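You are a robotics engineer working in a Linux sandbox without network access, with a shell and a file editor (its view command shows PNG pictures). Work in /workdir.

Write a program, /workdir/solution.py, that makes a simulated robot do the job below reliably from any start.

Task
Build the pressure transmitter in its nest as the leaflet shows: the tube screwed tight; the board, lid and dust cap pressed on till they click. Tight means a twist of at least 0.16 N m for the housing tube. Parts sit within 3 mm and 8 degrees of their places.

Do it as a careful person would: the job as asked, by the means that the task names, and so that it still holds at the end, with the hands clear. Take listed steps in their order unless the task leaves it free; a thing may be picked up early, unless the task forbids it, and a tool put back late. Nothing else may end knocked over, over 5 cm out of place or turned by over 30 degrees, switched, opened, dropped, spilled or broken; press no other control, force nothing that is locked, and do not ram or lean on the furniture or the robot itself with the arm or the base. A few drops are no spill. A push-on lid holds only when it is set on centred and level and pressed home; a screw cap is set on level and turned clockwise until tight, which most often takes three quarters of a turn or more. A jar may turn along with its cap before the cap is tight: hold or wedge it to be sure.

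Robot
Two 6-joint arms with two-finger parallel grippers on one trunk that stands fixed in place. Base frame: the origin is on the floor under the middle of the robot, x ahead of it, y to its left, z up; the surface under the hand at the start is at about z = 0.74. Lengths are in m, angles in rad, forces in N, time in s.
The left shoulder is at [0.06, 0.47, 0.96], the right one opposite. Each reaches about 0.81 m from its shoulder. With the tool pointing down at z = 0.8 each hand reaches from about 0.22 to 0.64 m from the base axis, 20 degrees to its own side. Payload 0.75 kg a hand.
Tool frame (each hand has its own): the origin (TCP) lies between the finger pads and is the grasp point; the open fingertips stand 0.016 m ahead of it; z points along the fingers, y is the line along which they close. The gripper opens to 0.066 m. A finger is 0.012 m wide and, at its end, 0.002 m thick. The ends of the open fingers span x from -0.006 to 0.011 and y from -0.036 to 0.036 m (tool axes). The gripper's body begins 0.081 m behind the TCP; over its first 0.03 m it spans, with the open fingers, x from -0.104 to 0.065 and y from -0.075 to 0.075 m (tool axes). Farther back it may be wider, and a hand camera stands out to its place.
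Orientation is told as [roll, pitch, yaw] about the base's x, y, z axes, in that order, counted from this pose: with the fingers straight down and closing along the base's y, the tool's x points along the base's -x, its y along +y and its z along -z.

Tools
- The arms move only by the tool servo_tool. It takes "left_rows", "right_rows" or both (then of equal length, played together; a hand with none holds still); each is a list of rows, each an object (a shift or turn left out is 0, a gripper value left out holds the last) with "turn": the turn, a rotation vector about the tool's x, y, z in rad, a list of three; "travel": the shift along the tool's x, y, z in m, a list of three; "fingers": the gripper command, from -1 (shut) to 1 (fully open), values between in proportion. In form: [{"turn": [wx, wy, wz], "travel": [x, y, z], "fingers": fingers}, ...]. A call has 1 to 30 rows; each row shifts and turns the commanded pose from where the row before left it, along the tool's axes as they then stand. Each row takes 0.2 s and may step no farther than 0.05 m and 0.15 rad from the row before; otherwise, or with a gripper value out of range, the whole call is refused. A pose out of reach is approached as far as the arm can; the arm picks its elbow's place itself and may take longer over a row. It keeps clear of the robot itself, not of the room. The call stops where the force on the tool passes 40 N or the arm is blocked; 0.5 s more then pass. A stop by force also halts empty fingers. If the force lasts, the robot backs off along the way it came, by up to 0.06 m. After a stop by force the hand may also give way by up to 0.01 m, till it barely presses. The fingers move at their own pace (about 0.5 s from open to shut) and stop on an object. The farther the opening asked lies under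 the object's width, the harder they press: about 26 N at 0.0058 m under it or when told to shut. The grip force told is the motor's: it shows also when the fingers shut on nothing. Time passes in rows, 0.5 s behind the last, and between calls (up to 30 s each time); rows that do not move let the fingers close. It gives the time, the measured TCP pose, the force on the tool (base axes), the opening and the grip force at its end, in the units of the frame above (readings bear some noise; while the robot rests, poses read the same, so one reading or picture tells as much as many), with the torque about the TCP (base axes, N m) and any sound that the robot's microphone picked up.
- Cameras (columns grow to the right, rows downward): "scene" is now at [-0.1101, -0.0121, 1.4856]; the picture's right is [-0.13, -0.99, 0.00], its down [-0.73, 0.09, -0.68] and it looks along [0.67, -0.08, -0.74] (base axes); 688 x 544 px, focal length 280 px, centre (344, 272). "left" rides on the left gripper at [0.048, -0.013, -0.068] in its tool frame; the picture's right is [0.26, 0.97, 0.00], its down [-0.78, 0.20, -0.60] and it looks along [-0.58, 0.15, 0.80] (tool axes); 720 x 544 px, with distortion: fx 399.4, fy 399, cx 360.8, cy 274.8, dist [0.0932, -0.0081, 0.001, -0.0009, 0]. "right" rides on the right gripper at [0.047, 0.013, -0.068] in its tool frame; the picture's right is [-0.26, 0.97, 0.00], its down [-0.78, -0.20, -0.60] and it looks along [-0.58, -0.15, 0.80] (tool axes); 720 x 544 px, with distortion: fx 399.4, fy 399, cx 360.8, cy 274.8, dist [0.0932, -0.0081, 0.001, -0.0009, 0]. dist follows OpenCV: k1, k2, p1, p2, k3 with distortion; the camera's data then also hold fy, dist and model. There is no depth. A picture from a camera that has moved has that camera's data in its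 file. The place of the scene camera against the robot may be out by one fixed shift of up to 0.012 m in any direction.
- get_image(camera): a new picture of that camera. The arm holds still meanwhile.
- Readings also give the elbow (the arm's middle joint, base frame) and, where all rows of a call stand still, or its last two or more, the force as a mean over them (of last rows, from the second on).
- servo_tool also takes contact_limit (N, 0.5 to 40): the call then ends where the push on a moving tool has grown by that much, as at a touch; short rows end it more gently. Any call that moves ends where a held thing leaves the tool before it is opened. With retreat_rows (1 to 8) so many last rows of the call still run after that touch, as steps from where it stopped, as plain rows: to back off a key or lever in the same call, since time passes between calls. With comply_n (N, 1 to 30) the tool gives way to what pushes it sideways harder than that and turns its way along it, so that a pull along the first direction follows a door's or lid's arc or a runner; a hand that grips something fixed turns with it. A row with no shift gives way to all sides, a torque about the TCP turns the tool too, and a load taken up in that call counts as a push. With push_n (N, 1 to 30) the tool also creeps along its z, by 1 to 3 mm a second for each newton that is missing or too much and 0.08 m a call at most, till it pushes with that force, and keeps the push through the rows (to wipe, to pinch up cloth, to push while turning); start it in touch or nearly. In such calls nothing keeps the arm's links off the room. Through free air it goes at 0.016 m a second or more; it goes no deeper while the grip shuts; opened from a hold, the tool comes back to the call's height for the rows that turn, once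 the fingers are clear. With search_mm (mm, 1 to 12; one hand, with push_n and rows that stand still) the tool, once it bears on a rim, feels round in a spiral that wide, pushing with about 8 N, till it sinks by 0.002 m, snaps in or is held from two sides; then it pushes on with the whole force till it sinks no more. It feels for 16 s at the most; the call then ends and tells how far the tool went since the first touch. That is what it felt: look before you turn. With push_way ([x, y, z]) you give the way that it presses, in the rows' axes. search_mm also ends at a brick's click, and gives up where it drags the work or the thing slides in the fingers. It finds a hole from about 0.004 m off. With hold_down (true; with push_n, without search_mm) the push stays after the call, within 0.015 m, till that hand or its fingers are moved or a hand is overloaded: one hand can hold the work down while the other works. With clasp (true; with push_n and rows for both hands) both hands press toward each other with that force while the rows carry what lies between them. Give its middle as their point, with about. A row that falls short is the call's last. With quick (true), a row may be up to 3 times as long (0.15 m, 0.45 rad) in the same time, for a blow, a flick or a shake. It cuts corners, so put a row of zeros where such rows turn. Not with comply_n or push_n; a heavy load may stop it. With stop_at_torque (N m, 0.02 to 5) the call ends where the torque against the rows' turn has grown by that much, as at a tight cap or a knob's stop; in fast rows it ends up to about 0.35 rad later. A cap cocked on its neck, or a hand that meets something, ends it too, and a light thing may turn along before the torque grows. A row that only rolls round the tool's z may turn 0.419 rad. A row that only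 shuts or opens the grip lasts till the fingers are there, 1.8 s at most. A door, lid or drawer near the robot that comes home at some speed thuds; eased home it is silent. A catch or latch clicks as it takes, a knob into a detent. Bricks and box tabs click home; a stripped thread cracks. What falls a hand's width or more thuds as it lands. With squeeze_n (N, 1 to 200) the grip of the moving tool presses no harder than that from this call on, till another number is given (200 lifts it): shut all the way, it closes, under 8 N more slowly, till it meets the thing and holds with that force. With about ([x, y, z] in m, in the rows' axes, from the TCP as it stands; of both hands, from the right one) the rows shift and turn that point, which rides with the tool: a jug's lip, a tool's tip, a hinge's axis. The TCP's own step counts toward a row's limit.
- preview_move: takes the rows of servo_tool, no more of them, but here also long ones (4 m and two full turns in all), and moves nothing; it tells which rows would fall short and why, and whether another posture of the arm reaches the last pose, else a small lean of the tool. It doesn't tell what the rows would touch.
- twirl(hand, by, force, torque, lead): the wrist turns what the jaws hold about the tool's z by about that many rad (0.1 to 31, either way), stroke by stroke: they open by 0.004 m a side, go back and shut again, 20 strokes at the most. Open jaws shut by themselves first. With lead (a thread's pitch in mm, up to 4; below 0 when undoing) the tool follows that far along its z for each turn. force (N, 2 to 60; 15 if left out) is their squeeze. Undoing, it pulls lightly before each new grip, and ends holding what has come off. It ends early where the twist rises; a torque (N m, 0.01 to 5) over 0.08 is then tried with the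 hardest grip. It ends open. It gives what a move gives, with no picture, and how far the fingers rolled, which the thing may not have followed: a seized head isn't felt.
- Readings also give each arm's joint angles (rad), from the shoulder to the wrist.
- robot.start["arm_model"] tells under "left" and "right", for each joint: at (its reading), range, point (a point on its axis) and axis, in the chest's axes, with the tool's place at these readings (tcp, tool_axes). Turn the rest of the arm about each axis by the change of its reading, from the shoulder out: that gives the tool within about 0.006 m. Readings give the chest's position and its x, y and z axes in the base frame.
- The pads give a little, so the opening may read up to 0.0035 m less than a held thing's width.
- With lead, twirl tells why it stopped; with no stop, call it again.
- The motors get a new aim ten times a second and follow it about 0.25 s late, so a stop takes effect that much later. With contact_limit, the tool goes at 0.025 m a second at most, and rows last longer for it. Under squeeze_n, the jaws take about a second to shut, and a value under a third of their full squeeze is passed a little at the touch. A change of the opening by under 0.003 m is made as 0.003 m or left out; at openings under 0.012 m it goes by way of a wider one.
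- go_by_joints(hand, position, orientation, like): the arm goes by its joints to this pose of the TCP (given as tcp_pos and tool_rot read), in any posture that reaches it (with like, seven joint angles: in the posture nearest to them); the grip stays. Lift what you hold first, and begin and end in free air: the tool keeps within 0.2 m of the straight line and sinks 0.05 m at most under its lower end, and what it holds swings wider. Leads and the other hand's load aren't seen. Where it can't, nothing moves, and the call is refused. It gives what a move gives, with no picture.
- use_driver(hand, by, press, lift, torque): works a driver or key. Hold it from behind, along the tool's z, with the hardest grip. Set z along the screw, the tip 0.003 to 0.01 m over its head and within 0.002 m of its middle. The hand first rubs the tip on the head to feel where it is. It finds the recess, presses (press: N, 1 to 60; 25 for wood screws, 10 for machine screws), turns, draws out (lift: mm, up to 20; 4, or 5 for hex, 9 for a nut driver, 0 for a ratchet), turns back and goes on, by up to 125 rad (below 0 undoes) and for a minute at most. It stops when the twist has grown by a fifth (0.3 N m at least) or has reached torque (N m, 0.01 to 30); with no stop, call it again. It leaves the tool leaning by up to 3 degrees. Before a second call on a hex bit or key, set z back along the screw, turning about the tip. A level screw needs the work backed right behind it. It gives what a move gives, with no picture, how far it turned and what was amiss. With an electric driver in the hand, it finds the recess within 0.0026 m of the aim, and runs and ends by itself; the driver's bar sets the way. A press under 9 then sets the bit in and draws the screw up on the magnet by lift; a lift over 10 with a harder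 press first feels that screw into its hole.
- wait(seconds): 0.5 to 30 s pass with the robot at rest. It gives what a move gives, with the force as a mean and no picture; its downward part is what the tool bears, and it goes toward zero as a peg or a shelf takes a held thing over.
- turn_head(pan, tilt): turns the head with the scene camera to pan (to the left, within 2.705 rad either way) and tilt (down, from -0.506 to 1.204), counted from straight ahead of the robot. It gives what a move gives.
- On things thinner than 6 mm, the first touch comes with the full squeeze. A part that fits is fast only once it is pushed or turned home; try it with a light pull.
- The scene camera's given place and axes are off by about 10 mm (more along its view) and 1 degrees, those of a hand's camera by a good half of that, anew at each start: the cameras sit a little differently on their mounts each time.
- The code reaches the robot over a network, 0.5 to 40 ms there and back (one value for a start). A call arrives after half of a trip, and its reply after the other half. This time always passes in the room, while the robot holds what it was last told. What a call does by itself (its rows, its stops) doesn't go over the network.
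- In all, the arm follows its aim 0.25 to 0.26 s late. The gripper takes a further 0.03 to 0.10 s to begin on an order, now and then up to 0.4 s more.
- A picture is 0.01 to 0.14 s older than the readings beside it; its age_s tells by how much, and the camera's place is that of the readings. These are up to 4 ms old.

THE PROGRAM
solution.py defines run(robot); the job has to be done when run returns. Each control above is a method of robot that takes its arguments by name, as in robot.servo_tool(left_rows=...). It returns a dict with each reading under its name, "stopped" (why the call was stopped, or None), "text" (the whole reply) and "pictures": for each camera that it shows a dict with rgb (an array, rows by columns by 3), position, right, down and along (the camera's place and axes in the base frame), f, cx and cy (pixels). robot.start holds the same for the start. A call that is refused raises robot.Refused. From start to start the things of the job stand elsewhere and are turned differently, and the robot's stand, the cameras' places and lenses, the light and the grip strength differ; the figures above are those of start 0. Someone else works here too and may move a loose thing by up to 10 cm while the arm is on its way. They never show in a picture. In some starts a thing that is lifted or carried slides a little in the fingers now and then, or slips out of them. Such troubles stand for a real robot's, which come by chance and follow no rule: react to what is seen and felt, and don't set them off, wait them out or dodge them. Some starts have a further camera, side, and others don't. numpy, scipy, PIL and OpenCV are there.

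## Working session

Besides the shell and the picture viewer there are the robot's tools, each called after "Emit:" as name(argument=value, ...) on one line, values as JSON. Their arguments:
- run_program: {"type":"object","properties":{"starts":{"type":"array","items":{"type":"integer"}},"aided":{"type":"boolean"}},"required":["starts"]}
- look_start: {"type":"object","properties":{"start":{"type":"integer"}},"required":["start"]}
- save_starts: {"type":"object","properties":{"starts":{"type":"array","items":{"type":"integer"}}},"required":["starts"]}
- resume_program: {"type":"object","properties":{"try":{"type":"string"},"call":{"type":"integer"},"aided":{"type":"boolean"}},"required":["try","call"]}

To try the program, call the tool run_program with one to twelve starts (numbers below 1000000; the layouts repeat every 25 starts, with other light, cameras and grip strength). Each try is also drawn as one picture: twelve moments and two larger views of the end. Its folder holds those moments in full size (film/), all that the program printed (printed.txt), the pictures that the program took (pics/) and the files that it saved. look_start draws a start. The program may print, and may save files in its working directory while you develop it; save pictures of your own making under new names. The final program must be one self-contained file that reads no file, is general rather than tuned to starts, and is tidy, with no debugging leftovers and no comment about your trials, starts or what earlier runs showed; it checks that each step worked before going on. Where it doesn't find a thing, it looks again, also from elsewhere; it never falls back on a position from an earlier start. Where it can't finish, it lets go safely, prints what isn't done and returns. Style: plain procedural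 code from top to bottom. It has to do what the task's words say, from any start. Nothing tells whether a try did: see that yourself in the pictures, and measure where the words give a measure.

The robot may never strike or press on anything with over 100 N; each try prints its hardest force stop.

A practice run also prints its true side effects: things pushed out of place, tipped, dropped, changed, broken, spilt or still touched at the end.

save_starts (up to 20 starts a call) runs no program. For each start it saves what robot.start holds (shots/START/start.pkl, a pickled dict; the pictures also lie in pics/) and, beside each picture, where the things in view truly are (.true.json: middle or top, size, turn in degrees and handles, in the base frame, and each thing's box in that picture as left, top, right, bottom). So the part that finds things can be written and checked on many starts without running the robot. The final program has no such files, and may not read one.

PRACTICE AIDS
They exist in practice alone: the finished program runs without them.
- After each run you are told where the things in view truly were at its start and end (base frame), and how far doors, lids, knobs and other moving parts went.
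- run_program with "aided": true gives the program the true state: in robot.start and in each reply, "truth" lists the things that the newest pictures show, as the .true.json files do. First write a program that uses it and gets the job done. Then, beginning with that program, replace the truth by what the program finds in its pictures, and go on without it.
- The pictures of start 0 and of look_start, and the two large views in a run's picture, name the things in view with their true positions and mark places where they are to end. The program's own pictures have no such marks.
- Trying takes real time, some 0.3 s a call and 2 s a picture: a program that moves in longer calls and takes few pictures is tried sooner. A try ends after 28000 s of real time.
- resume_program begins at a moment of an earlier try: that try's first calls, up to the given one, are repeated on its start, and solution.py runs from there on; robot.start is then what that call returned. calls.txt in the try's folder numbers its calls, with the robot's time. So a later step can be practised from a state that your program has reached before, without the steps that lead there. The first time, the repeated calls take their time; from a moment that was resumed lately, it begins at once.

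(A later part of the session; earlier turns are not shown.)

```bash
cd /workdir && cat src/80_handle.py src/85_screw.py src/90_run.py; echo ------; cat harness.py; echo -----; cat exp.py; echo ------; cat solution.py; cat build.py; cat t3.py
```

```text
# ---------------------------------------------------------------- picking up and setting down

def nearest_turn(name, goal, pose):
    """The goal, turned about its axis as near to a pose as the part's symmetry allows."""
    turned = change_of(inverse(goal) @ pose)[5]
    return goal @ spin(turned - (wrap(turned, PERIOD[name] * DEG) if name in PERIOD else 0))


def resight(view, name):
    """Measures a resting part again from close by. Tells whether it is still there."""
    if name in state.on_holder:
        holder = unknown("holder", state.things["holder"], (3, 3, 2, 0.4, 0.4, 2))
        fit([view], [holder], screens=things_but("holder"))
        if holder.support < 0.5:
            return False
        state.things["holder"] = holder.pose
        for rider in state.on_holder:
            state.things[rider] = holder.pose @ ON_HOLDER[rider]
        body = measured([view], name, state.things[name], (0.7, 0.7, 0.3, 1, 1, 1.5), (4, 3, 2, 2))
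    else:
        pose = aligned(view, name, state.things[name], (0,), 16, things_but(name))[1]
        turns = name in PERIOD or lean_of(pose) > 0.1
        body = sought([view], unknown(name, pose, (2, 2, 1.2, 0.5, 0.5, 3 * turns + 0.01)), things_but(name))
    if body.support < 0.35 or body.count < 30:
        return False
    state.things[name] = body.pose
    return True


def holding(hand):
    name, in_tool = state.held[hand]
    return abs(opening(hand) - state.gripped[hand]) < max(2.5 * MM, 0.2 * state.gripped[hand])


def pick(hand, name, grip):
    """Takes a part with a grip and lifts it. Tells whether it is in the fingers."""
    def above(room):
        tool = state.things[name] @ grip
        top = apply(state.things[name], SHAPES[name].corners)[:, 2].max()
        return shift(z=top + room - apply(tool, PINCH)[2]) @ tool

    width = width_of(name, grip)
    park(OTHER[hand])
    set_fingers(hand, min(OPEN, width + 0.036))
    if not travel(hand, above(0.045)):
        raise Stuck(f"there is no free way to the {name}")
    for room in (0.045, 0.012):
        if room < 0.02:
            heights = height_map((name,))
            wide = headroom(heights, above(room), finger_points(opening(hand)), 5 * MM) > 4 * MM
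            set_fingers(hand, opening(hand) if wide else width + GAP)
            glide(hand, above(room), 0.01)
        if not resight(look(hand), name):
            return False
    set_fingers(hand, width + GAP)
    settle(hand, above(0.012), PINCH, 0.6 * MM)
    goal = state.things[name] @ grip
    if not (glide(hand, shift(z=2 * MM) @ goal, 0.008) and settle(hand, goal, PINCH, 0.5 * MM)):
        return False
    set_fingers(hand, 0, PARTS[name].squeeze)
    tool = tool_pose(hand)
    in_tool = inverse(tool) @ state.things[name]
    if not -4.5 * MM < opening(hand) - width < 2 * MM:
        set_fingers(hand, width + GAP)
        glide(hand, above(0.03), 0.01)
        return False
    in_tool[1, 3] -= apply(in_tool, [0, 0, PARTS[name].height])[1]
    state.held[hand], state.gripped[hand] = (name, in_tool), opening(hand)
    del state.things[name]
    state.on_holder.discard(name)
    glide(hand, shift(z=0.02) @ tool, 0.005)
    return holding(hand)


def watch(worker, point):
    """Brings the other hand's camera to where it sees a point past the working hand."""
    hand, tool = OTHER[worker], tool_pose(worker)
    fingers = finger_poses(tool, opening(worker))
    points = point + block((-1, 1), (-1, 1), (-1, 0.3)) * 8 * MM
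    across = np.arctan2(tool[1, 0], tool[0, 0]) - bearing(hand, point)

    def sees(pose):
        eye = (pose @ state.mount[hand])[:3, 3]
        screens = [("finger", finger) for finger in fingers] + things_but("nest", *state.built)
        return np.any([hidden(name, place, eye, points) for name, place in screens], 0).mean() < 0.2

    set_fingers(hand, OPEN)
    swivel = np.clip(wrap(across, np.pi) / DEG, -15, 15)
    return (go_to_see(hand, point, 0.08, 32, swivel, floor=0.03, sees=sees)
            or go_to_see(hand, point, 0.08, 32, swivel, floor=0.03))


def fit_stack(views, body):
    """Fits a part together with the nest and the parts in it, which tie the cameras to each other."""
    shown = [name for name in state.built if name != body.name]
    stack = [unknown(name, state.things[name], (0.25, 0.25, 0.2, 0.2, 0.2, 1)) for name in shown]
    stack.append(unknown("nest", state.things["nest"], FIXED))
    around = things_but("nest", body.name, *shown)
    cameras = fit(views, stack, (6, 4, 3), around + [(body.name, body.pose)], (0.8, 0.25))
    views = [SimpleNamespace(**{**vars(view), "pose": camera.pose}) for view, camera in zip(views, cameras)]
    body = sought(views, body, things_but(body.name))
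    fit(views, [body] + stack, (3, 2, 2), around, (0.4, 0.12))
    for member in stack[:-1]:
        state.things[member.name] = member.pose
    return body


def gauge(hand):
    """Measures the held part against the stack with both cameras, and notes how it sits in the fingers."""
    name, in_tool = state.held[hand]
    views = [look(hand), look(OTHER[hand])]
    tool = views[0].tool
    body = fit_stack(views, unknown(name, tool @ in_tool, (1.5, 0.5, 2, 1, 4, 1),
                                    tool @ shift(*apply(in_tool, [0, 0, PARTS[name].height]))))
    if body.support > 0.45:
        state.held[hand] = name, inverse(tool) @ body.pose
    return body.support > 0.45


def held_pose(hand):
    return tool_pose(hand) @ state.held[hand][1]


def tool_for(hand, pose):
    """The tool pose that brings the held part to a pose."""
    name, in_tool = state.held[hand]
    return nearest_turn(name, pose, held_pose(hand)) @ inverse(in_tool)


def lower(hand, goal, point, force):
    """Lowers the tool along the upright through a goal till it is there, or resists a force, or something clicks.

    Returns how far above the goal it has stopped.
    """
    left, push, clicks = -miss_of(hand, goal, point)[2], 0.0, state.clicks
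    lowest = left
    while left > 0.3 * MM and push <= force and state.clicks == clicks:
        if not inch(hand, shift(z=max(left - 1.8 * MM, -0.5 * MM)) @ goal, point, push, learn=False):
            break
        left = -miss_of(hand, goal, point)[2]
        push = max(push - 2, 0) if left < lowest - 0.6 * MM and push < 8 else push + 1.5 + 0.2 * push
        lowest = min(lowest, left)
    return left


def let_go(hand, lift):
    name, _ = state.held[hand]
    state.things[name] = held_pose(hand)
    del state.held[hand]
    set_fingers(hand, min(OPEN, opening(hand) + GAP))
    glide(hand, shift(z=lift) @ tool_pose(hand), 0.008)


def line_up(hand, goal, clearance):
    """Holds the part this far above its seat, correcting by the cameras till it hangs straight over it."""
    name = state.held[hand][0]
    for _ in range(4):
        foot = state.held[hand][1][:3, 3]
        settle(hand, tool_for(hand, shift(z=clearance) @ goal(name)), foot)
        if not (holding(hand) and gauge(hand)):
            return False
        miss = miss_of(hand, tool_for(hand, shift(z=clearance) @ goal(name)), state.held[hand][1][:3, 3])
        if np.linalg.norm(miss[:2]) < 0.6 * MM and np.linalg.norm(miss[3:]) < 1.5 * DEG:
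            break
    return True

# ---------------------------------------------------------------- screwing

def plan_strokes():
    """The hand and the tool poses of one clockwise stroke about the tube's axis."""
    top, best = apply(state.things["tube"], [0, 0, 0.064]), (np.inf, None, None)
    for hand, half, slant in itertools.product(HANDS, (75, 60, 45, 30), range(0, 50, 4)):
        poses = np.array([slanted(bearing(hand, top) + angle * DEG, slant * DEG, top) @ shift(*-PINCH)
                          for angle in range(half, -half - 1, -5)])
        cost = strain(hand, poses).mean() + 40 / half
        if cost < best[0]:
            best = cost, hand, poses
    return best[1:]


def twist(hand):
    """The clockwise torque with which the wrist turns the fingers."""
    return -np.dot(state.reply[hand + "_torque"], tool_pose(hand)[:3, 2])

# ---------------------------------------------------------------- the job

def begin(robot):
    """Clears the scene camera's view, finds the nest and calibrates both arms on it."""
    vars(state).update(
        robot=robot, reply=robot.start, clicks=0, on_holder=set(ON_HOLDER), things={}, built=[], held={}, gripped={}, aim={}, seat={}, sightings=[],
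        scene_shift=np.zeros(3), errors={hand: np.zeros(18) for hand in HANDS},
        lag_change={hand: np.zeros((2, 6)) for hand in HANDS},
        mount={hand: inverse(read_pose(robot.start, hand)) @ view_of(robot.start["pictures"][hand]).pose
               for hand in HANDS})
    for hand in HANDS:
        state.aim[hand] = read_joints(hand)
        swing(hand, parking(hand))
    for pan, tilt in ((0, 0.95), (0.25, 0.85), (-0.25, 0.85)):
        robot.turn_head(pan=pan, tilt=tilt)
        view = survey()
        score, rough = spot_in_scene(view, "nest", [0])[0]
        if score > 0.5:
            break
    else:
        raise Stuck("the nest was not found")
    state.things["nest"] = rough @ spin(np.pi * (np.sin(yaw_of(rough)) > 0))
    map_furniture(view)
    for hand in HANDS:
        calibrate(hand)
    refine_calibration()
    state.scene_shift = (state.things["nest"] - rough)[:3, 3] * [1, 1, 0]
    map_furniture(survey())
------
"""Development harness: logs replies for replay, draws fits, keeps checkpoints."""
import pickle, cv2, numpy as np, sys, time, os, zlib
np.set_printoptions(precision=2,suppress=True,linewidth=220)
class Logged:
    def __init__(s,robot,n=0):
        s.robot=robot;s.start=robot.start;s.Refused=robot.Refused;s.n=n;s.f=open('replies.pkl','wb');s.truth={}
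        s.keep('start',{},robot.start)
    def keep(s,name,kw,r):
        pickle.dump((name,kw,r),s.f);s.f.flush()
        if isinstance(r,dict):
            t=r.get('truth') or []
            for x in (t['things'] if isinstance(t,dict) else t): s.truth[x['name']]=x
    def __getattr__(s,name):
        def call(**kw):
            s.n+=1
            try: r=getattr(s.robot,name)(**kw)
            except s.Refused as e:
                s.keep(name,kw,str(e));print('REFUSED',name,e);raise
            s.keep(name,kw,r)
            if isinstance(r,dict) and 'heard:' in r.get('text',''): log(s.n,'HEARD',r['text'].partition('heard:')[2].split('\n')[0])
            return r
        return call
def load(path):
    out=[];f=open(path,'rb')
    while True:
        try: out.append(pickle.load(f))
        except EOFError: return out
class Replay:
    class Refused(Exception): pass
        s.log=load(path);s.start=s.log[0][2];s.i=0
    def __getattr__(s,name):
        def call(**kw):
            s.i+=1
            if s.i>=len(s.log): raise SystemExit('end of log')
            n,k,r=s.log[s.i]
            if n!=name: raise SystemExit(f'replay differs at {s.i}: {n} vs {name}')
            if isinstance(r,str): raise s.Refused(r)
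            return r
        return call
def overlay(c,view,bodies,pose=None,screens=(),size=None,scale=1):
    from types import SimpleNamespace
    v=SimpleNamespace(**vars(view));v.pose=view.pose if pose is None else pose
    im=v.rgb[...,::-1].copy();x0=y0=0
    if size:
        m=c.pixels_of(v,c.middle_of(*bodies[0]));x0=int(np.clip(m[0]-size/2,0,im.shape[1]-size));y0=int(np.clip(m[1]-size/2,0,im.shape[0]-size));im=im[y0:y0+size,x0:x0+size]
    im=cv2.resize(im,None,fx=scale,fy=scale,interpolation=cv2.INTER_CUBIC)
    for i,(n,p) in enumerate(bodies):
        pts,ways=c.outline(v,n,p,[b for j,b in enumerate(bodies) if j!=i]+list(screens),4)
        if not len(pts): continue
        px,ac=c.edge_pixels(v,pts,ways);off,cl=c.snap(v,px,ac,2)
        for q,o,k in zip(px,off,cl):
            q=((q-[x0,y0]+.5)*scale-.5).round().astype(int);cv2.circle(im,(int(q[0]),int(q[1])),1 if scale>1 else 0,(0,255,255) if k>.1 and abs(o)<1 else (255,0,255),-1)
    return im[::-1,::-1].copy()
def instrument(c):
    fit=c.fit;os.makedirs('fits',exist_ok=True)
    def drawn(views,bodies,*a,**k):
        cams=fit(views,bodies,*a,**k);drawn.n+=1
        if getattr(c.state,'quiet',False) or sys._getframe(1).f_code.co_name=='sought' or (sys._getframe(1).f_code.co_name=='fit_stack' and a[0][0]==6): return cams
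        ims=[overlay(c,v,[(b.name,b.pose) for b in bodies],cam.pose,k.get('screens',()),320,2) for v,cam in zip(views,cams)]
        im=np.hstack(ims);cv2.putText(im,' '.join(f'{b.name} {b.support:.2f}/{b.count}' for b in bodies),(5,20),0,.6,(0,255,255),2)
        cv2.imwrite(f'fits/{c.state.robot.n:04d}_{drawn.n:03d}_{bodies[0].name}.jpg',im);return cams
    drawn.n=0;c.fit=drawn
    sought=c.sought
    def shown(views,body,screens):
        b=sought(views,body,screens);drawn.n+=1
        if sys._getframe(1).f_code.co_name!='fit_stack':
            im=np.hstack([overlay(c,v,[(b.name,b.pose)],None,screens,320,2) for v in views]);cv2.putText(im,f'{b.name} {b.support:.2f}/{b.count}',(5,20),0,.6,(0,255,255),2)
            cv2.imwrite(f'fits/{c.state.robot.n:04d}_{drawn.n:03d}_{b.name}.jpg',im)
        return b
    c.sought=shown
def checkpoint(c,tag):
    d={k:v for k,v in vars(c.state).items() if k!='robot'};d['sightings']=[type(v)(**{k:x for k,x in vars(v).items() if k in('hand','joints','seen_from','white')}) for v in d['sightings']];d['reply']={k:v for k,v in d['reply'].items() if k!='pictures'}
    pickle.dump((c.state.robot.n,d),open(f'ck_{tag}.pkl','wb'));print(f'== checkpoint {tag} after call {c.state.robot.n}')
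def restore(c,robot,path):
    n,d=pickle.load(open(path,'rb'));vars(c.state).update(d);c.state.robot=Logged(robot,n)
NAMES={'pressure port':'port','sealing gasket':'gasket','measuring cell':'cell','board carrier':'carrier','circuit board':'board','housing tube':'tube','connector lid':'lid','dust cap':'cap','parts holder':'holder','transmitter leaflet':'leaflet'}
LOG=None
def log(*a):
    global LOG
    if LOG is None: LOG=open('log.txt','w')
    print(*a,file=LOG,flush=True)
def compare(c,truth,out=print):
    for t in truth.values():
        n=NAMES.get(t['name'])
        if n in c.state.things:
            p=c.state.things[n];lean=np.degrees(c.lean_of(p));yaw=np.degrees(c.yaw_of(p) if lean<45 else np.arctan2(p[1,2],p[0,2]))
            per=360 if lean>45 else c.PERIOD.get(n,1e-9)
            out(f"{n:8s}",np.array(t['centre']),(c.middle_of(n)-t['centre'])*1000,'lean %.1f/%s'%(lean,t['tilt']),'dyaw %.1f'%c.wrap(yaw-t['yaw'],per))

def trace(c,*names):
    for n in names:
        def wrap(f,n):
            def g(*a,**k):
                r=f(*a,**k);h=a[0] if a and isinstance(a[0],str) and a[0] in c.HANDS else None;x=''
                if n in('inch','settle'): x=c.miss_of(a[0],a[1],a[2])*1000
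                if n=='inch': x=f"{x.round(1)} z{c.apply(c.tool_pose(h),a[2])[2]*1000:.1f} push {a[3] if len(a)>3 else 0:.0f} F{c.state.reply[h+'_wrist_force']} w{c.opening(h)*1000:.1f} clicks {c.state.clicks}"
                if n=='gauge':
                    nm=c.state.held[h][0];x=f"rel {c.change_of(c.inverse(c.nearest_turn(nm,c.seat_of(nm),c.held_pose(h)))@c.held_pose(h))*1000} intool {c.apply(c.state.held[h][1],[0,0,c.PARTS[nm].height])*1000} axis {c.state.held[h][1][:3,2]*1000}"
                if n=='set_fingers': x=f"{a[1]:.4f} -> {c.opening(h):.4f} {c.state.reply[h+'_gripper_force']}N"
                if n=='resight': x=f"{a[1]} {c.middle_of(a[1])*1000}"
                if n=='plan_move': x=f"{a[0]} {r[0]:.2f} {r[1]} "+(f"q {c.solve_joints(r[1],a[1]@r[2])} {c.solve_joints(r[1],r[3]@r[2])}" if r[1] else '')
                log(c.state.robot.n,n,h or '',r if isinstance(r,(bool,float,np.bool_)) else '',x);return r
            return g
        setattr(c,n,wrap(getattr(c,n),n))
def tv(c,r,name):
    r.get_image(camera='scene')
    for k,t in r.truth.items():
        if NAMES.get(k) in name: log('TRUTH',k,t['centre'],t['yaw'],t['tilt'],t.get('foot_top_z'))
-----
import core as c, harness as H, numpy as np
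from core import state,shift,MM,inverse
def setup(robot,ck):
    H.restore(c,robot,'/workdir/runs/'+ck)
    H.instrument(c);H.trace(c,'inch','settle','gauge','set_fingers','resight','plan_move','travel','watch','pick','lower','line_up')
    return state.robot
def rel(name,pose):
    b=state.things[c.PARTS[name].base]
    return c.change_of(inverse(c.nearest_turn(name,b,pose))@pose)*1000
def place(name,under=0.004):
    r=state.robot;P=c.PARTS[name]
    cost,hand,grip,goal=c.plan_move(name,state.things[name],c.seats_of(name))
    if not c.pick(hand,name,grip): H.log('pick failed');return
    assert c.travel(hand,shift(z=P.entry+0.012)@goal@inverse(state.held[hand][1])); c.watch(hand,goal[:3,3]+[0,0,min(0.03,P.entry+0.005)])
    assert c.line_up(hand,c.seat_of,P.entry+0.003)
    c.lower(hand,c.tool_for(hand,shift(z=-under)@c.seat_of(name)),state.held[hand][1][:3,3],P.press)
    c.gauge(hand); H.log('rel to base',rel(name,c.held_pose(hand)));H.tv(c,r,[name,P.base])
    c.let_go(hand,0.04); b=c.fit_stack([c.look(h) for h in c.HANDS],c.unknown(name,state.things[name],(1,1,2,2,2,2)))
    H.log('rel to base',rel(name,b.pose),b.support)
    state.things[name]=b.pose;state.built.append(name);H.tv(c,r,[name,P.base]);c.park(c.OTHER[hand],hand);H.checkpoint(c,name)
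    return True
------
import sys,pickle; sys.path.insert(0,'/workdir')
from exp import *
def run(robot):
    r=setup(robot,'029_start1/ck_lid.pkl')
    out={'cap':[],'stack':[]}
    for hand in c.HANDS[::-1]:
        for key,p,wishes in (('cap',c.middle_of('cap'),((0.04,0,0),(0.04,25,30),(0.04,25,-30),(0.05,35,0),(0.04,-15,0))),('stack',c.middle_of('lid'),((0.04,30,0),(0.05,40,25),(0.05,0,0))),('stack',c.middle_of('tube'),((0.1,40,0),(0.1,30,30),(0.1,30,-30)))):
            if key=='cap' and hand=='left': continue
            for w in wishes:
                if c.go_to_see(hand,p,*w,floor=0.0):
                    out[key].append(c.look(hand))
        c.park(hand)
    pickle.dump(out,open('views.pkl','wb'))
import glob,sys
s=''.join(open(f).read() for f in sorted(glob.glob('/workdir/src/*.py')))
open('/workdir/core.py','w').write(s.rstrip()+'\n')
import core as c, harness as H, numpy as np, pickle, time, sys
from core import state
n,d=pickle.load(open('runs/'+sys.argv[1],'rb'));vars(state).update(d)
for k,p in state.things.items(): print(k,c.middle_of(k)*1000,np.degrees(c.lean_of(p)))
for name in c.PARTS:
    if name in state.built: continue
    t=time.time()
    cost,hand,grip,goal=c.plan_move(name,state.things[name],c.seats_of(name))
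    print(name,cost,hand,time.time()-t)
    if hand: print('  ',c.solve_joints(hand,state.things[name]@grip),c.solve_joints(hand,goal@grip), np.degrees(np.arccos(-(goal@grip)[2,2])))
    else:
        for h in c.HANDS:
            g=c.grips_of(name);print('  ',h,np.isfinite(c.strain(h,state.things[name]@g)).sum(),np.isfinite(c.grip_costs(h,name,state.things[name],g)).sum(),np.isfinite(c.grip_costs(h,name,c.seats_of(name)[:,None],g)).sum())
    state.things[name]=c.seat_of(name);state.built.append(name)
```

```bash
cd /workdir && ls; ls runs; ls runs/029_start1 runs/027_start1; for r in 026 027 028 029; do echo == $r; grep -v inch runs/${r}_start1/log.txt | cut -c1-220 | head -50; done
```

```text
__pycache__
build.py
bundle.pkl
bundle.py
core.py
crop.py
dev.py
dims.py
errm.py
exp.py
fing.py
fing2.py
fing3.py
harness.py
jm.py
kin.py
mont.py
nests.json
nests.py
ov.py
pics
plot.py
rp.py
runs
shapes.py
shots
solution.py
src
start0
stiff.py
t1.py
t2.py
t3.py
t4.py
t5.py
t6.py
t7.py
t8.py
t9.py
tab.py
tru.py
txt.py
v
vis.py
002_start1
004_start1
005_start1
006_start1
007_start1
008_start1
009_start1
009_start19
009_start4
009_start9
010_start1
010_start13
010_start2
010_start20
010_start5
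010_start8
011_start1
011_start13
011_start20
011_start8
012_start1
013_start1
014_start1
015_start1
016_start1
017_start1
018_start1
019_start1
020_start1
021_start1
022_start1
023_start1
024_start1
025_start1
026_start1
027_start1
028_start1
029_start1
030_start1
runs/027_start1:
calls.txt
ck_s0.pkl
ck_s1.pkl
ck_s2.pkl
ck_s3.pkl
ck_s4.pkl
ck_s5.pkl
ck_s6.pkl
ck_tight.pkl
film
film.png
fits
log.txt
pics
printed.txt
replies.pkl
solution.py

runs/029_start1:
calls.txt
ck_lid.pkl
ck_tube.pkl
film
film.png
fits
log.txt
pics
printed.txt
replies.pkl
solution.py
== 026
419 set_fingers right True 0.0496 -> 0.0498 0.0N
rel to base [ 0.33  0.61 37.75  4.71  2.63 -0.  ] 0.6392405063291139
TRUTH housing tube [0.45, 0.0, 0.83] -75.0 0 [0.79, 0.87]
left 19 [[-0.94  0.93  0.74  0.22  1.29 -0.9 ]
 [-0.9   0.84  0.91  0.09  1.12 -0.31]
 [-0.84  0.84  0.91 -0.09  1.12  0.31]
 [-0.8   0.93  0.74 -0.22  1.29  0.9 ]]
424 travel right True 
425 set_fingers left True 0.0520 -> 0.0521 0.1N
426 travel left True 
432 settle left True [-0.07 -0.09  1.98 -3.4   1.77  4.12]
442 settle left True [-0.18 -0.8  -0.81 -2.34 -1.95  0.93]
443 set_fingers left True 0.0000 -> 0.0395 32.0N
444 0 1 twist 0.03 [-0.03, -0.11, 0.03] [ 2.  -0.9 -1.2 -1.1 -0.8 -2.3] [8.2, -12.5, 2.5] 0.0395
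445 0 4 twist 0.01 [0.25, 0.06, 0.06] [ 2.  -1.5 -1.4 -3.5  1.  -2.7] [10.6, -15.1, 5.6] 0.0395
446 0 7 twist 0.01 [0.22, 0.16, 0.02] [ 1.8 -2.1 -1.3 -5.3 -3.   1.7] [10.7, -13.7, 4.2] 0.0395
447 0 10 twist -0.02 [-0.18, -0.42, 0.06] [ 0.6  0.8 -0.6 -7.1  3.   8. ] [-9.3, 8.0, 6.6] 0.0395
448 0 13 twist -0.02 [-0.18, -0.41, 0.08] [ 0.8  0.9 -0.5 -4.9  5.4 11.3] [-9.5, 8.6, 7.7] 0.0395
449 0 16 twist -0.04 [-0.19, -0.39, 0.07] [ 1.   1.  -0.4 -6.1  5.2  8.7] [-10.3, 9.2, 6.8] 0.0395
TRUTH pressure port [0.45, 0.0, 0.777] -91.0 0 [0.751, 0.803]
TRUTH housing tube [0.45, 0.0, 0.829] -165.0 0 [0.789, 0.869]
451 set_fingers left True 0.0520 -> 0.0524 0.0N
454 settle left True [ 0.09 -0.83 -1.08 -5.53 -0.08  0.19]
455 set_fingers left True 0.0000 -> 0.0395 33.5N
456 1 1 twist 0.02 [0.22, 0.03, 0.08] [ 0.6 -1.6 -1.3  1.   1.3 -0.8] [10.9, -15.3, 4.8] 0.0395
457 1 4 twist 0.03 [0.28, 0.08, 0.08] [ 1.1 -1.3 -1.3 -7.   1.4 -4.6] [11.2, -15.2, 4.6] 0.0395
458 1 7 twist -0.01 [0.28, 0.06, 0.03] [ 1.1 -2.1 -1.7 -0.2  2.4 -0.1] [11.9, -13.8, 4.9] 0.0395
459 1 10 twist -0.02 [-0.03, -0.32, 0.06] [ 0.3  0.8 -0.6 -4.6  3.   3.6] [-10.2, 10.4, 9.6] 0.0393
460 1 13 twist 0.04 [-0.18, -0.36, 0.13] [ 0.4  0.8 -0.6 -5.5  5.1  8.2] [-10.0, 9.4, 8.5] 0.0393
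461 1 16 twist 0.06 [-0.19, -0.11, 0.1] [ 0.7  0.9 -0.5 -4.7  8.6 -2.3] [-12.0, 11.1, 7.9] 0.0393
TRUTH pressure port [0.45, 0.0, 0.777] -91.0 0 [0.751, 0.803]
TRUTH housing tube [0.45, 0.0, 0.829] 104.0 0 [0.789, 0.869]
463 set_fingers left True 0.0520 -> 0.0524 0.0N
466 settle left True [-0.45 -0.21 -0.62 -3.79 -0.53  5.74]
467 set_fingers left True 0.0000 -> 0.0393 32.8N
468 2 1 twist 0.04 [-0.24, -0.24, 0.0] [ 1.4 -1.  -1.2  0.1 -0.1 -1. ] [5.8, -6.8, 1.4] 0.0393
469 2 4 twist -0.00 [0.23, 0.01, 0.05] [ 1.5 -1.2 -1.2 -2.2 -0.2  3.7] [10.2, -16.2, 4.1] 0.0393
470 2 7 twist 0.04 [-0.05, -0.12, 0.06] [ 1.6 -1.8 -1.5 -1.8  1.9 -2.7] [5.9, -7.9, 2.0] 0.0393
471 2 10 twist -0.06 [-0.16, -0.44, 0.03] [-0.   1.3 -0.7  0.   5.7  5.8] [-8.3, 8.5, 7.0] 0.0393
472 2 13 twist 0.09 [-0.25, -0.05, 0.09] [ 0.5  1.4 -0.6 -1.7  5.7 -2. ] [-9.3, 8.3, 6.5] 0.0393
473 2 16 twist 0.06 [-0.03, -0.16, 0.11] [ 0.9  1.3 -0.6  0.1  8.   2.3] [-7.5, 5.6, 7.2] 0.0393
TRUTH pressure port [0.45, 0.0, 0.777] -91.0 0 [0.751, 0.803]
TRUTH housing tube [0.45, 0.0, 0.829] 14.0 0 [0.789, 0.869]
475 set_fingers left True 0.0520 -> 0.0524 0.0N
483 settle left True [ 0.67 -0.58  1.92 -3.58 -0.4   5.11]
484 set_fingers left True 0.0000 -> 0.0395 33.1N
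485 3 1 twist 0.02 [0.17, -0.02, 0.07] [ 1.9 -1.4  1.6 -2.3 -4.1 -1.4] [11.8, -16.6, 2.9] 0.0395
486 3 4 twist -0.01 [0.27, 0.11, 0.03] [ 2.1 -1.8  1.4 -6.2 -5.2 -3.1] [11.0, -14.0, 4.1] 0.0393
487 3 7 twist 0.02 [0.17, 0.08, 0.03] [ 1.5 -2.3  1.3 -4.6 -1.7  3.1] [11.1, -13.6, 3.3] 0.0393
488 3 10 twist -0.04 [-0.07, -0.4, 0.05] [ 0.6 -0.3  2.2 -5.4  2.3  7. ] [-7.3, 7.6, 5.2] 0.0393
== 027
514 settle left True [ 0.78 -1.78  2.8  -6.99 -4.92  5.31]
515 set_fingers left True 0.0000 -> 0.0395 32.8N
516 0 1 twist 0.02 [0.1, -0.05, 0.05] [ 2.8 -3.1  2.1 -8.3 -4.4 -3.7] [10.2, -13.5, 0.4] 0.0395 None
517 0 7 twist -0.02 [-0.1, -0.34, 0.05] [ 0.8 -1.4  2.9 -8.9 -1.9  3.9] [-3.8, 2.1, 5.1] 0.0393 None
518 0 13 twist -0.03 [-0.16, -0.5, 0.11] [ 0.  -2.   3.  -5.8  0.   9. ] [-8.8, 9.0, 1.8] 0.0393 None
TRUTH pressure port [0.45, 0.0, 0.777] -92.0 1 [0.751, 0.804]
TRUTH housing tube [0.45, 0.001, 0.828] 102.0 1 [0.787, 0.868]
520 set_fingers left True 0.0520 -> 0.0522 0.1N
525 settle left True [ 0.21 -0.81 -0.51  0.55 -3.32 -2.74]
526 set_fingers left True 0.0000 -> 0.0393 32.8N
527 1 1 twist 0.04 [0.11, -0.01, 0.07] [ 1.5 -2.2 -1.4  2.5 -5.1 -0.9] [8.2, -12.7, 2.3] 0.0393 None
528 1 7 twist 0.00 [-0.14, -0.26, 0.05] [ 0.7 -0.6 -1.  -4.8  0.4  0.3] [-7.3, 7.5, 6.7] 0.0391 None
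529 1 13 twist -0.02 [-0.24, -0.43, 0.1] [ 1.  -1.  -0.9 -2.8  7.4  6.3] [-7.7, 7.4, 4.4] 0.0391 None
TRUTH pressure port [0.45, 0.0, 0.777] -92.0 1 [0.751, 0.804]
TRUTH housing tube [0.45, 0.001, 0.827] 10.0 1 [0.787, 0.868]
531 set_fingers left True 0.0520 -> 0.0522 0.0N
533 settle left True [ 0.5  -0.58  1.78  5.52  0.81  6.75]
534 set_fingers left True 0.0000 -> 0.0391 33.0N
535 2 1 twist -0.01 [0.31, 0.08, 0.05] [ 3.4 -2.7  1.2 -4.1 -6.6 -0.5] [12.4, -16.7, 2.4] 0.0391 None
536 2 7 twist -0.01 [0.2, 0.03, 0.0] [  1.   -1.1   2.  -10.8  -8.1  -0.2] [-0.6, 0.9, 7.6] 0.039 None
537 2 13 twist -0.06 [-0.19, -0.51, 0.09] [ 1.  -1.3  2.2 -6.3 -2.6  9.3] [-10.0, 10.3, 2.8] 0.039 None
TRUTH pressure port [0.45, 0.0, 0.777] -92.0 1 [0.751, 0.804]
TRUTH housing tube [0.45, 0.001, 0.827] -82.0 1 [0.787, 0.867]
539 set_fingers left True 0.0520 -> 0.0521 0.0N
549 settle left True [ 0.96  0.25 -1.63  2.46 -5.22  0.75]
550 set_fingers left True 0.0000 -> 0.0390 33.0N
551 3 1 twist 0.07 [0.0, 0.08, 0.06] [ 2.7 -1.1 -3.3  3.   2.4 -6.5] [11.5, -15.6, 3.5] 0.039 None
552 3 7 twist 0.03 [-0.04, -0.16, 0.07] [ 1.4 -0.3 -2.9 -3.5 -0.3 -0.7] [-7.7, 7.2, 8.2] 0.039 None
553 3 13 twist 0.01 [-0.13, -0.22, 0.08] [ 1.4 -0.1 -2.7 -0.2  2.4 -2.8] [-9.2, 7.1, 8.4] 0.039 None
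TRUTH pressure port [0.45, 0.0, 0.777] -92.0 0 [0.751, 0.803]
TRUTH housing tube [0.45, 0.0, 0.826] -172.0 0 [0.786, 0.867]
555 set_fingers left True 0.0520 -> 0.0519 0.1N
563 settle left True [ 0.54 -1.47 -1.11  2.07  4.37  6.82]
564 set_fingers left True 0.0000 -> 0.0390 33.0N
565 4 1 twist -0.02 [0.21, 0.04, 0.02] [ 2.8 -3.  -2.6 -1.2 -2.4 -0.4] [10.1, -13.9, 4.0] 0.039 None
566 4 7 twist 0.01 [-0.04, -0.28, 0.08] [ 0.7 -0.7 -1.8 -9.  -0.7  0.6] [-6.3, 6.1, 8.3] 0.039 None
567 4 13 twist -0.00 [0.08, -0.27, 0.07] [ 0.6 -1.1 -1.7 -3.1  4.5  8. ] [-1.2, 0.2, 8.4] 0.039 None
TRUTH pressure port [0.45, 0.0, 0.777] -92.0 1 [0.751, 0.804]
TRUTH housing tube [0.45, 0.001, 0.826] 96.0 1 [0.786, 0.867]
569 set_fingers left True 0.0520 -> 0.0519 0.0N
575 settle left True [ 0.34 -1.54 -1.27 -3.09  1.86  2.4 ]
576 set_fingers left True 0.0000 -> 0.0390 32.9N
577 5 1 twist 0.03 [0.28, 0.12, 0.08] [ 2.7 -2.  -1.9 -9.1 -1.7 -2.6] [9.5, -13.7, 5.7] 0.039 None
578 5 7 twist -0.03 [-0.06, -0.36, 0.05] [ 0.5 -0.8 -1.1 -9.2  0.9  4.6] [-8.7, 8.3, 7.0] 0.039 None
579 5 13 twist -0.03 [-0.13, -0.43, 0.09] [ 0.4 -0.4 -1.2 -7.3  7.7 12.1] [-9.0, 8.5, 6.1] 0.039 None
TRUTH pressure port [0.45, 0.0, 0.777] -92.0 1 [0.751, 0.804]
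TRUTH housing tube [0.45, 0.001, 0.826] 5.0 1 [0.785, 0.866]
581 set_fingers left True 0.0520 -> 0.0521 0.1N
590 settle left True [ 0.12 -1.85  0.31 -2.5  -2.56  1.58]
591 set_fingers left True 0.0000 -> 0.0390 33.4N
== 028
596 0.0 twist -0.05 [-0.22, -0.36, 0.05] [-0.  -0.1 -2.8 -1.  -2.3 -0.1] [-6.6, 5.2, -9.4] 0.039 None
597 0.1 twist 0.04 [-0.17, -0.12, 0.07] [-0.1  0.  -3.2 -0.8 -1.2  3.5] [-6.0, 8.0, -8.9] 0.039 None
598 0.2 twist 0.07 [-0.09, -0.14, 0.11] [-0.   0.1 -3.2 -0.6 -1.2  3.6] [-4.3, 5.7, -6.7] 0.039 None
599 0.3 twist 0.18 [0.34, 0.27, 0.12] [-0.2  0.1 -2.9  0.4  0.7  4.5] [13.9, -15.0, -1.8] 0.039 None
600 0.4 twist 0.31 [0.25, 0.2, 0.27] [-0.1 -0.  -2.9  0.1  0.4  4.6] [11.7, -12.7, -4.2] 0.039 None
601 0.5 twist 0.39 [0.33, 0.12, 0.37] [-0.1  0.  -2.9  1.9 -0.   4.5] [14.9, -15.4, -2.8] 0.039 None
602 0.6 twist 0.45 [0.23, -0.01, 0.47] [-0.  -0.1 -2.9  3.1 -0.8  5.7] [10.5, -12.5, -5.5] 0.039 None
603 0.7 twist 0.56 [-0.17, 0.01, 0.58] [ 0.  -0.1 -2.9  1.6  0.7  6.9] [4.9, -7.1, -6.9] 0.039 None
604 0.8 twist 0.65 [-0.22, -0.03, 0.68] [ 0.1 -0.2 -2.9  1.1  0.8  8.4] [4.6, -4.8, -6.9] 0.039 None
605 0.9 twist 0.64 [-0.29, -0.14, 0.7] [ 0.3 -0.4 -2.7 -0.   1.9 17.7] [-0.4, 1.3, -9.8] 0.039 None
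606 1.0 twist 0.68 [-0.26, -0.14, 0.74] [ 0.4 -0.6 -2.7 -1.9  3.3 21.3] [-0.7, -0.7, -9.7] 0.039 None
607 1.1 twist 0.73 [0.03, 0.28, 0.68] [ 0.6 -0.6 -2.7 -3.2  4.5 23.1] [6.9, -7.4, -4.4] 0.039 None
608 1.2 twist 0.82 [-0.09, 0.15, 0.81] [ 0.7 -0.6 -2.7 -3.2  5.9 29. ] [2.3, -3.0, -7.0] 0.039 None
609 1.3 twist 0.83 [-0.27, -0.04, 0.87] [ 0.7 -0.6 -2.8 -3.7  7.4 33.6] [0.0, 0.3, -7.8] 0.039 None
610 1.4 twist 0.82 [-0.26, -0.02, 0.85] [ 0.8 -0.6 -3.  -4.6  8.9 37. ] [-0.4, 0.1, -7.6] 0.039 None
611 1.5 twist 0.66 [-0.28, -0.04, 0.69] [ 1.  -0.9 -3.1 -6.3 15.8 68.5] [-4.7, 4.9, -8.9] 0.0391 None
TRUTH pressure port [0.45, 0.0, 0.78] -92.0 2 [0.753, 0.807]
TRUTH housing tube [0.449, 0.001, 0.828] -77.0 2 [0.788, 0.869]
== 029
596 set_fingers left True 0.0520 -> 0.0521 0.1N
598 set_fingers right True 0.0660 -> 0.0657 0.2N
599 travel right True 
599 watch left True 
rel to base [  0.8   -0.03  34.54   6.62 -19.77  -0.04] 0.7817638266068759
602 travel left True 
603 travel right True 
603 plan_move   lid 0.56 right q [ 0.66  0.67  1.61  0.05  0.67 -0.16] [ 0.88  0.92  0.7  -0.02  1.32  0.09]
604 set_fingers right True 0.0660 -> 0.0657 0.0N
605 travel right True 
606 resight  True lid [ 451.4  -158.99  751.55]
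607 set_fingers right True 0.0657 -> 0.0657 0.0N
609 resight  True lid [ 451.47 -158.56  751.77]
610 set_fingers right True 0.0510 -> 0.0507 0.0N
611 settle right True [-0.25  0.25  0.07 -4.57 -1.29  3.91]
621 settle right True [-0.36 -0.27  0.36 -5.59  5.15 -5.43]
622 set_fingers right True 0.0000 -> 0.0384 33.5N
623 pick right True 
624 travel right True 
625 set_fingers left True 0.0660 -> 0.0659 0.1N
626 travel left True 
626 watch right True 
631 settle right True [-0.11 -0.54  0.35 -3.58  2.58  1.4 ]
633 gauge right True rel [ -0.25   0.66  10.35  26.82 -28.51   0.22] intool [ 4.35  0.53 15.05] axis [-182.22    6.4  -983.24]
645 settle right True [-0.82  0.55  0.4  -0.23 -2.35 -1.54]
647 gauge right True rel [ 0.72 -0.88  9.61  2.9   4.28  0.  ] intool [ 4.48  0.54 15.07] axis [-181.72    3.16 -983.35]
655 settle right True [-0.17 -0.52  1.45 -2.11  2.44 -6.08]
657 gauge right True rel [ 0.36  0.11  8.35  0.38 -0.86  0.  ] intool [ 4.55  0.36 15.25] axis [-184.01    3.21 -982.92]
657 line_up right True 
668 HEARD  snap
668 lower right 0.0034495568806073296 
670 gauge right True rel [ 0.18 -2.2  -0.29 -7.3   8.85  0.02] intool [ 4.41  0.53 14.9 ] axis [-198.03   -0.69 -980.2 ]
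rel to base [ 0.16 -2.14 72.67  8.37 13.63  0.04]
TRUTH housing tube [0.45, 0.0, 0.825] -76.0 0 [0.785, 0.865]
TRUTH connector lid [0.45, 0.0, 0.873] 112.0 0 [0.858, 0.887]
672 set_fingers right True 0.0494 -> 0.0494 0.1N
rel to base [ 0.2  -1.87 72.77  8.7   7.64  0.02] 0.6963696369636964
TRUTH housing tube [0.45, 0.0, 0.825] -76.0 0 [0.785, 0.865]
TRUTH connector lid [0.45, 0.0, 0.873] 112.0 0 [0.858, 0.887]
677 travel left True 
678 travel right True 
678 plan_move   cap 0.72 right q [ 0.65  0.9   1.15  0.03  0.88 -0.14] [ 0.88  0.91  0.67 -0.02  1.36  0.09]
679 set_fingers right True 0.0535 -> 0.0534 0.1N
680 travel right True 
681 resight  True cap [ 518.05 -115.43  750.08]
682 set_fingers right True 0.0534 -> 0.0534 0.2N
684 resight  True cap [ 517.08 -116.39  751.2 ]
685 set_fingers right True 0.0285 -> 0.0283 0.0N
690 settle right True [-0.54  0.1   0.42  1.57  0.71  2.39]
693 settle right True [-0.12  0.41 -0.54 -2.93  0.14 -0.46]
```

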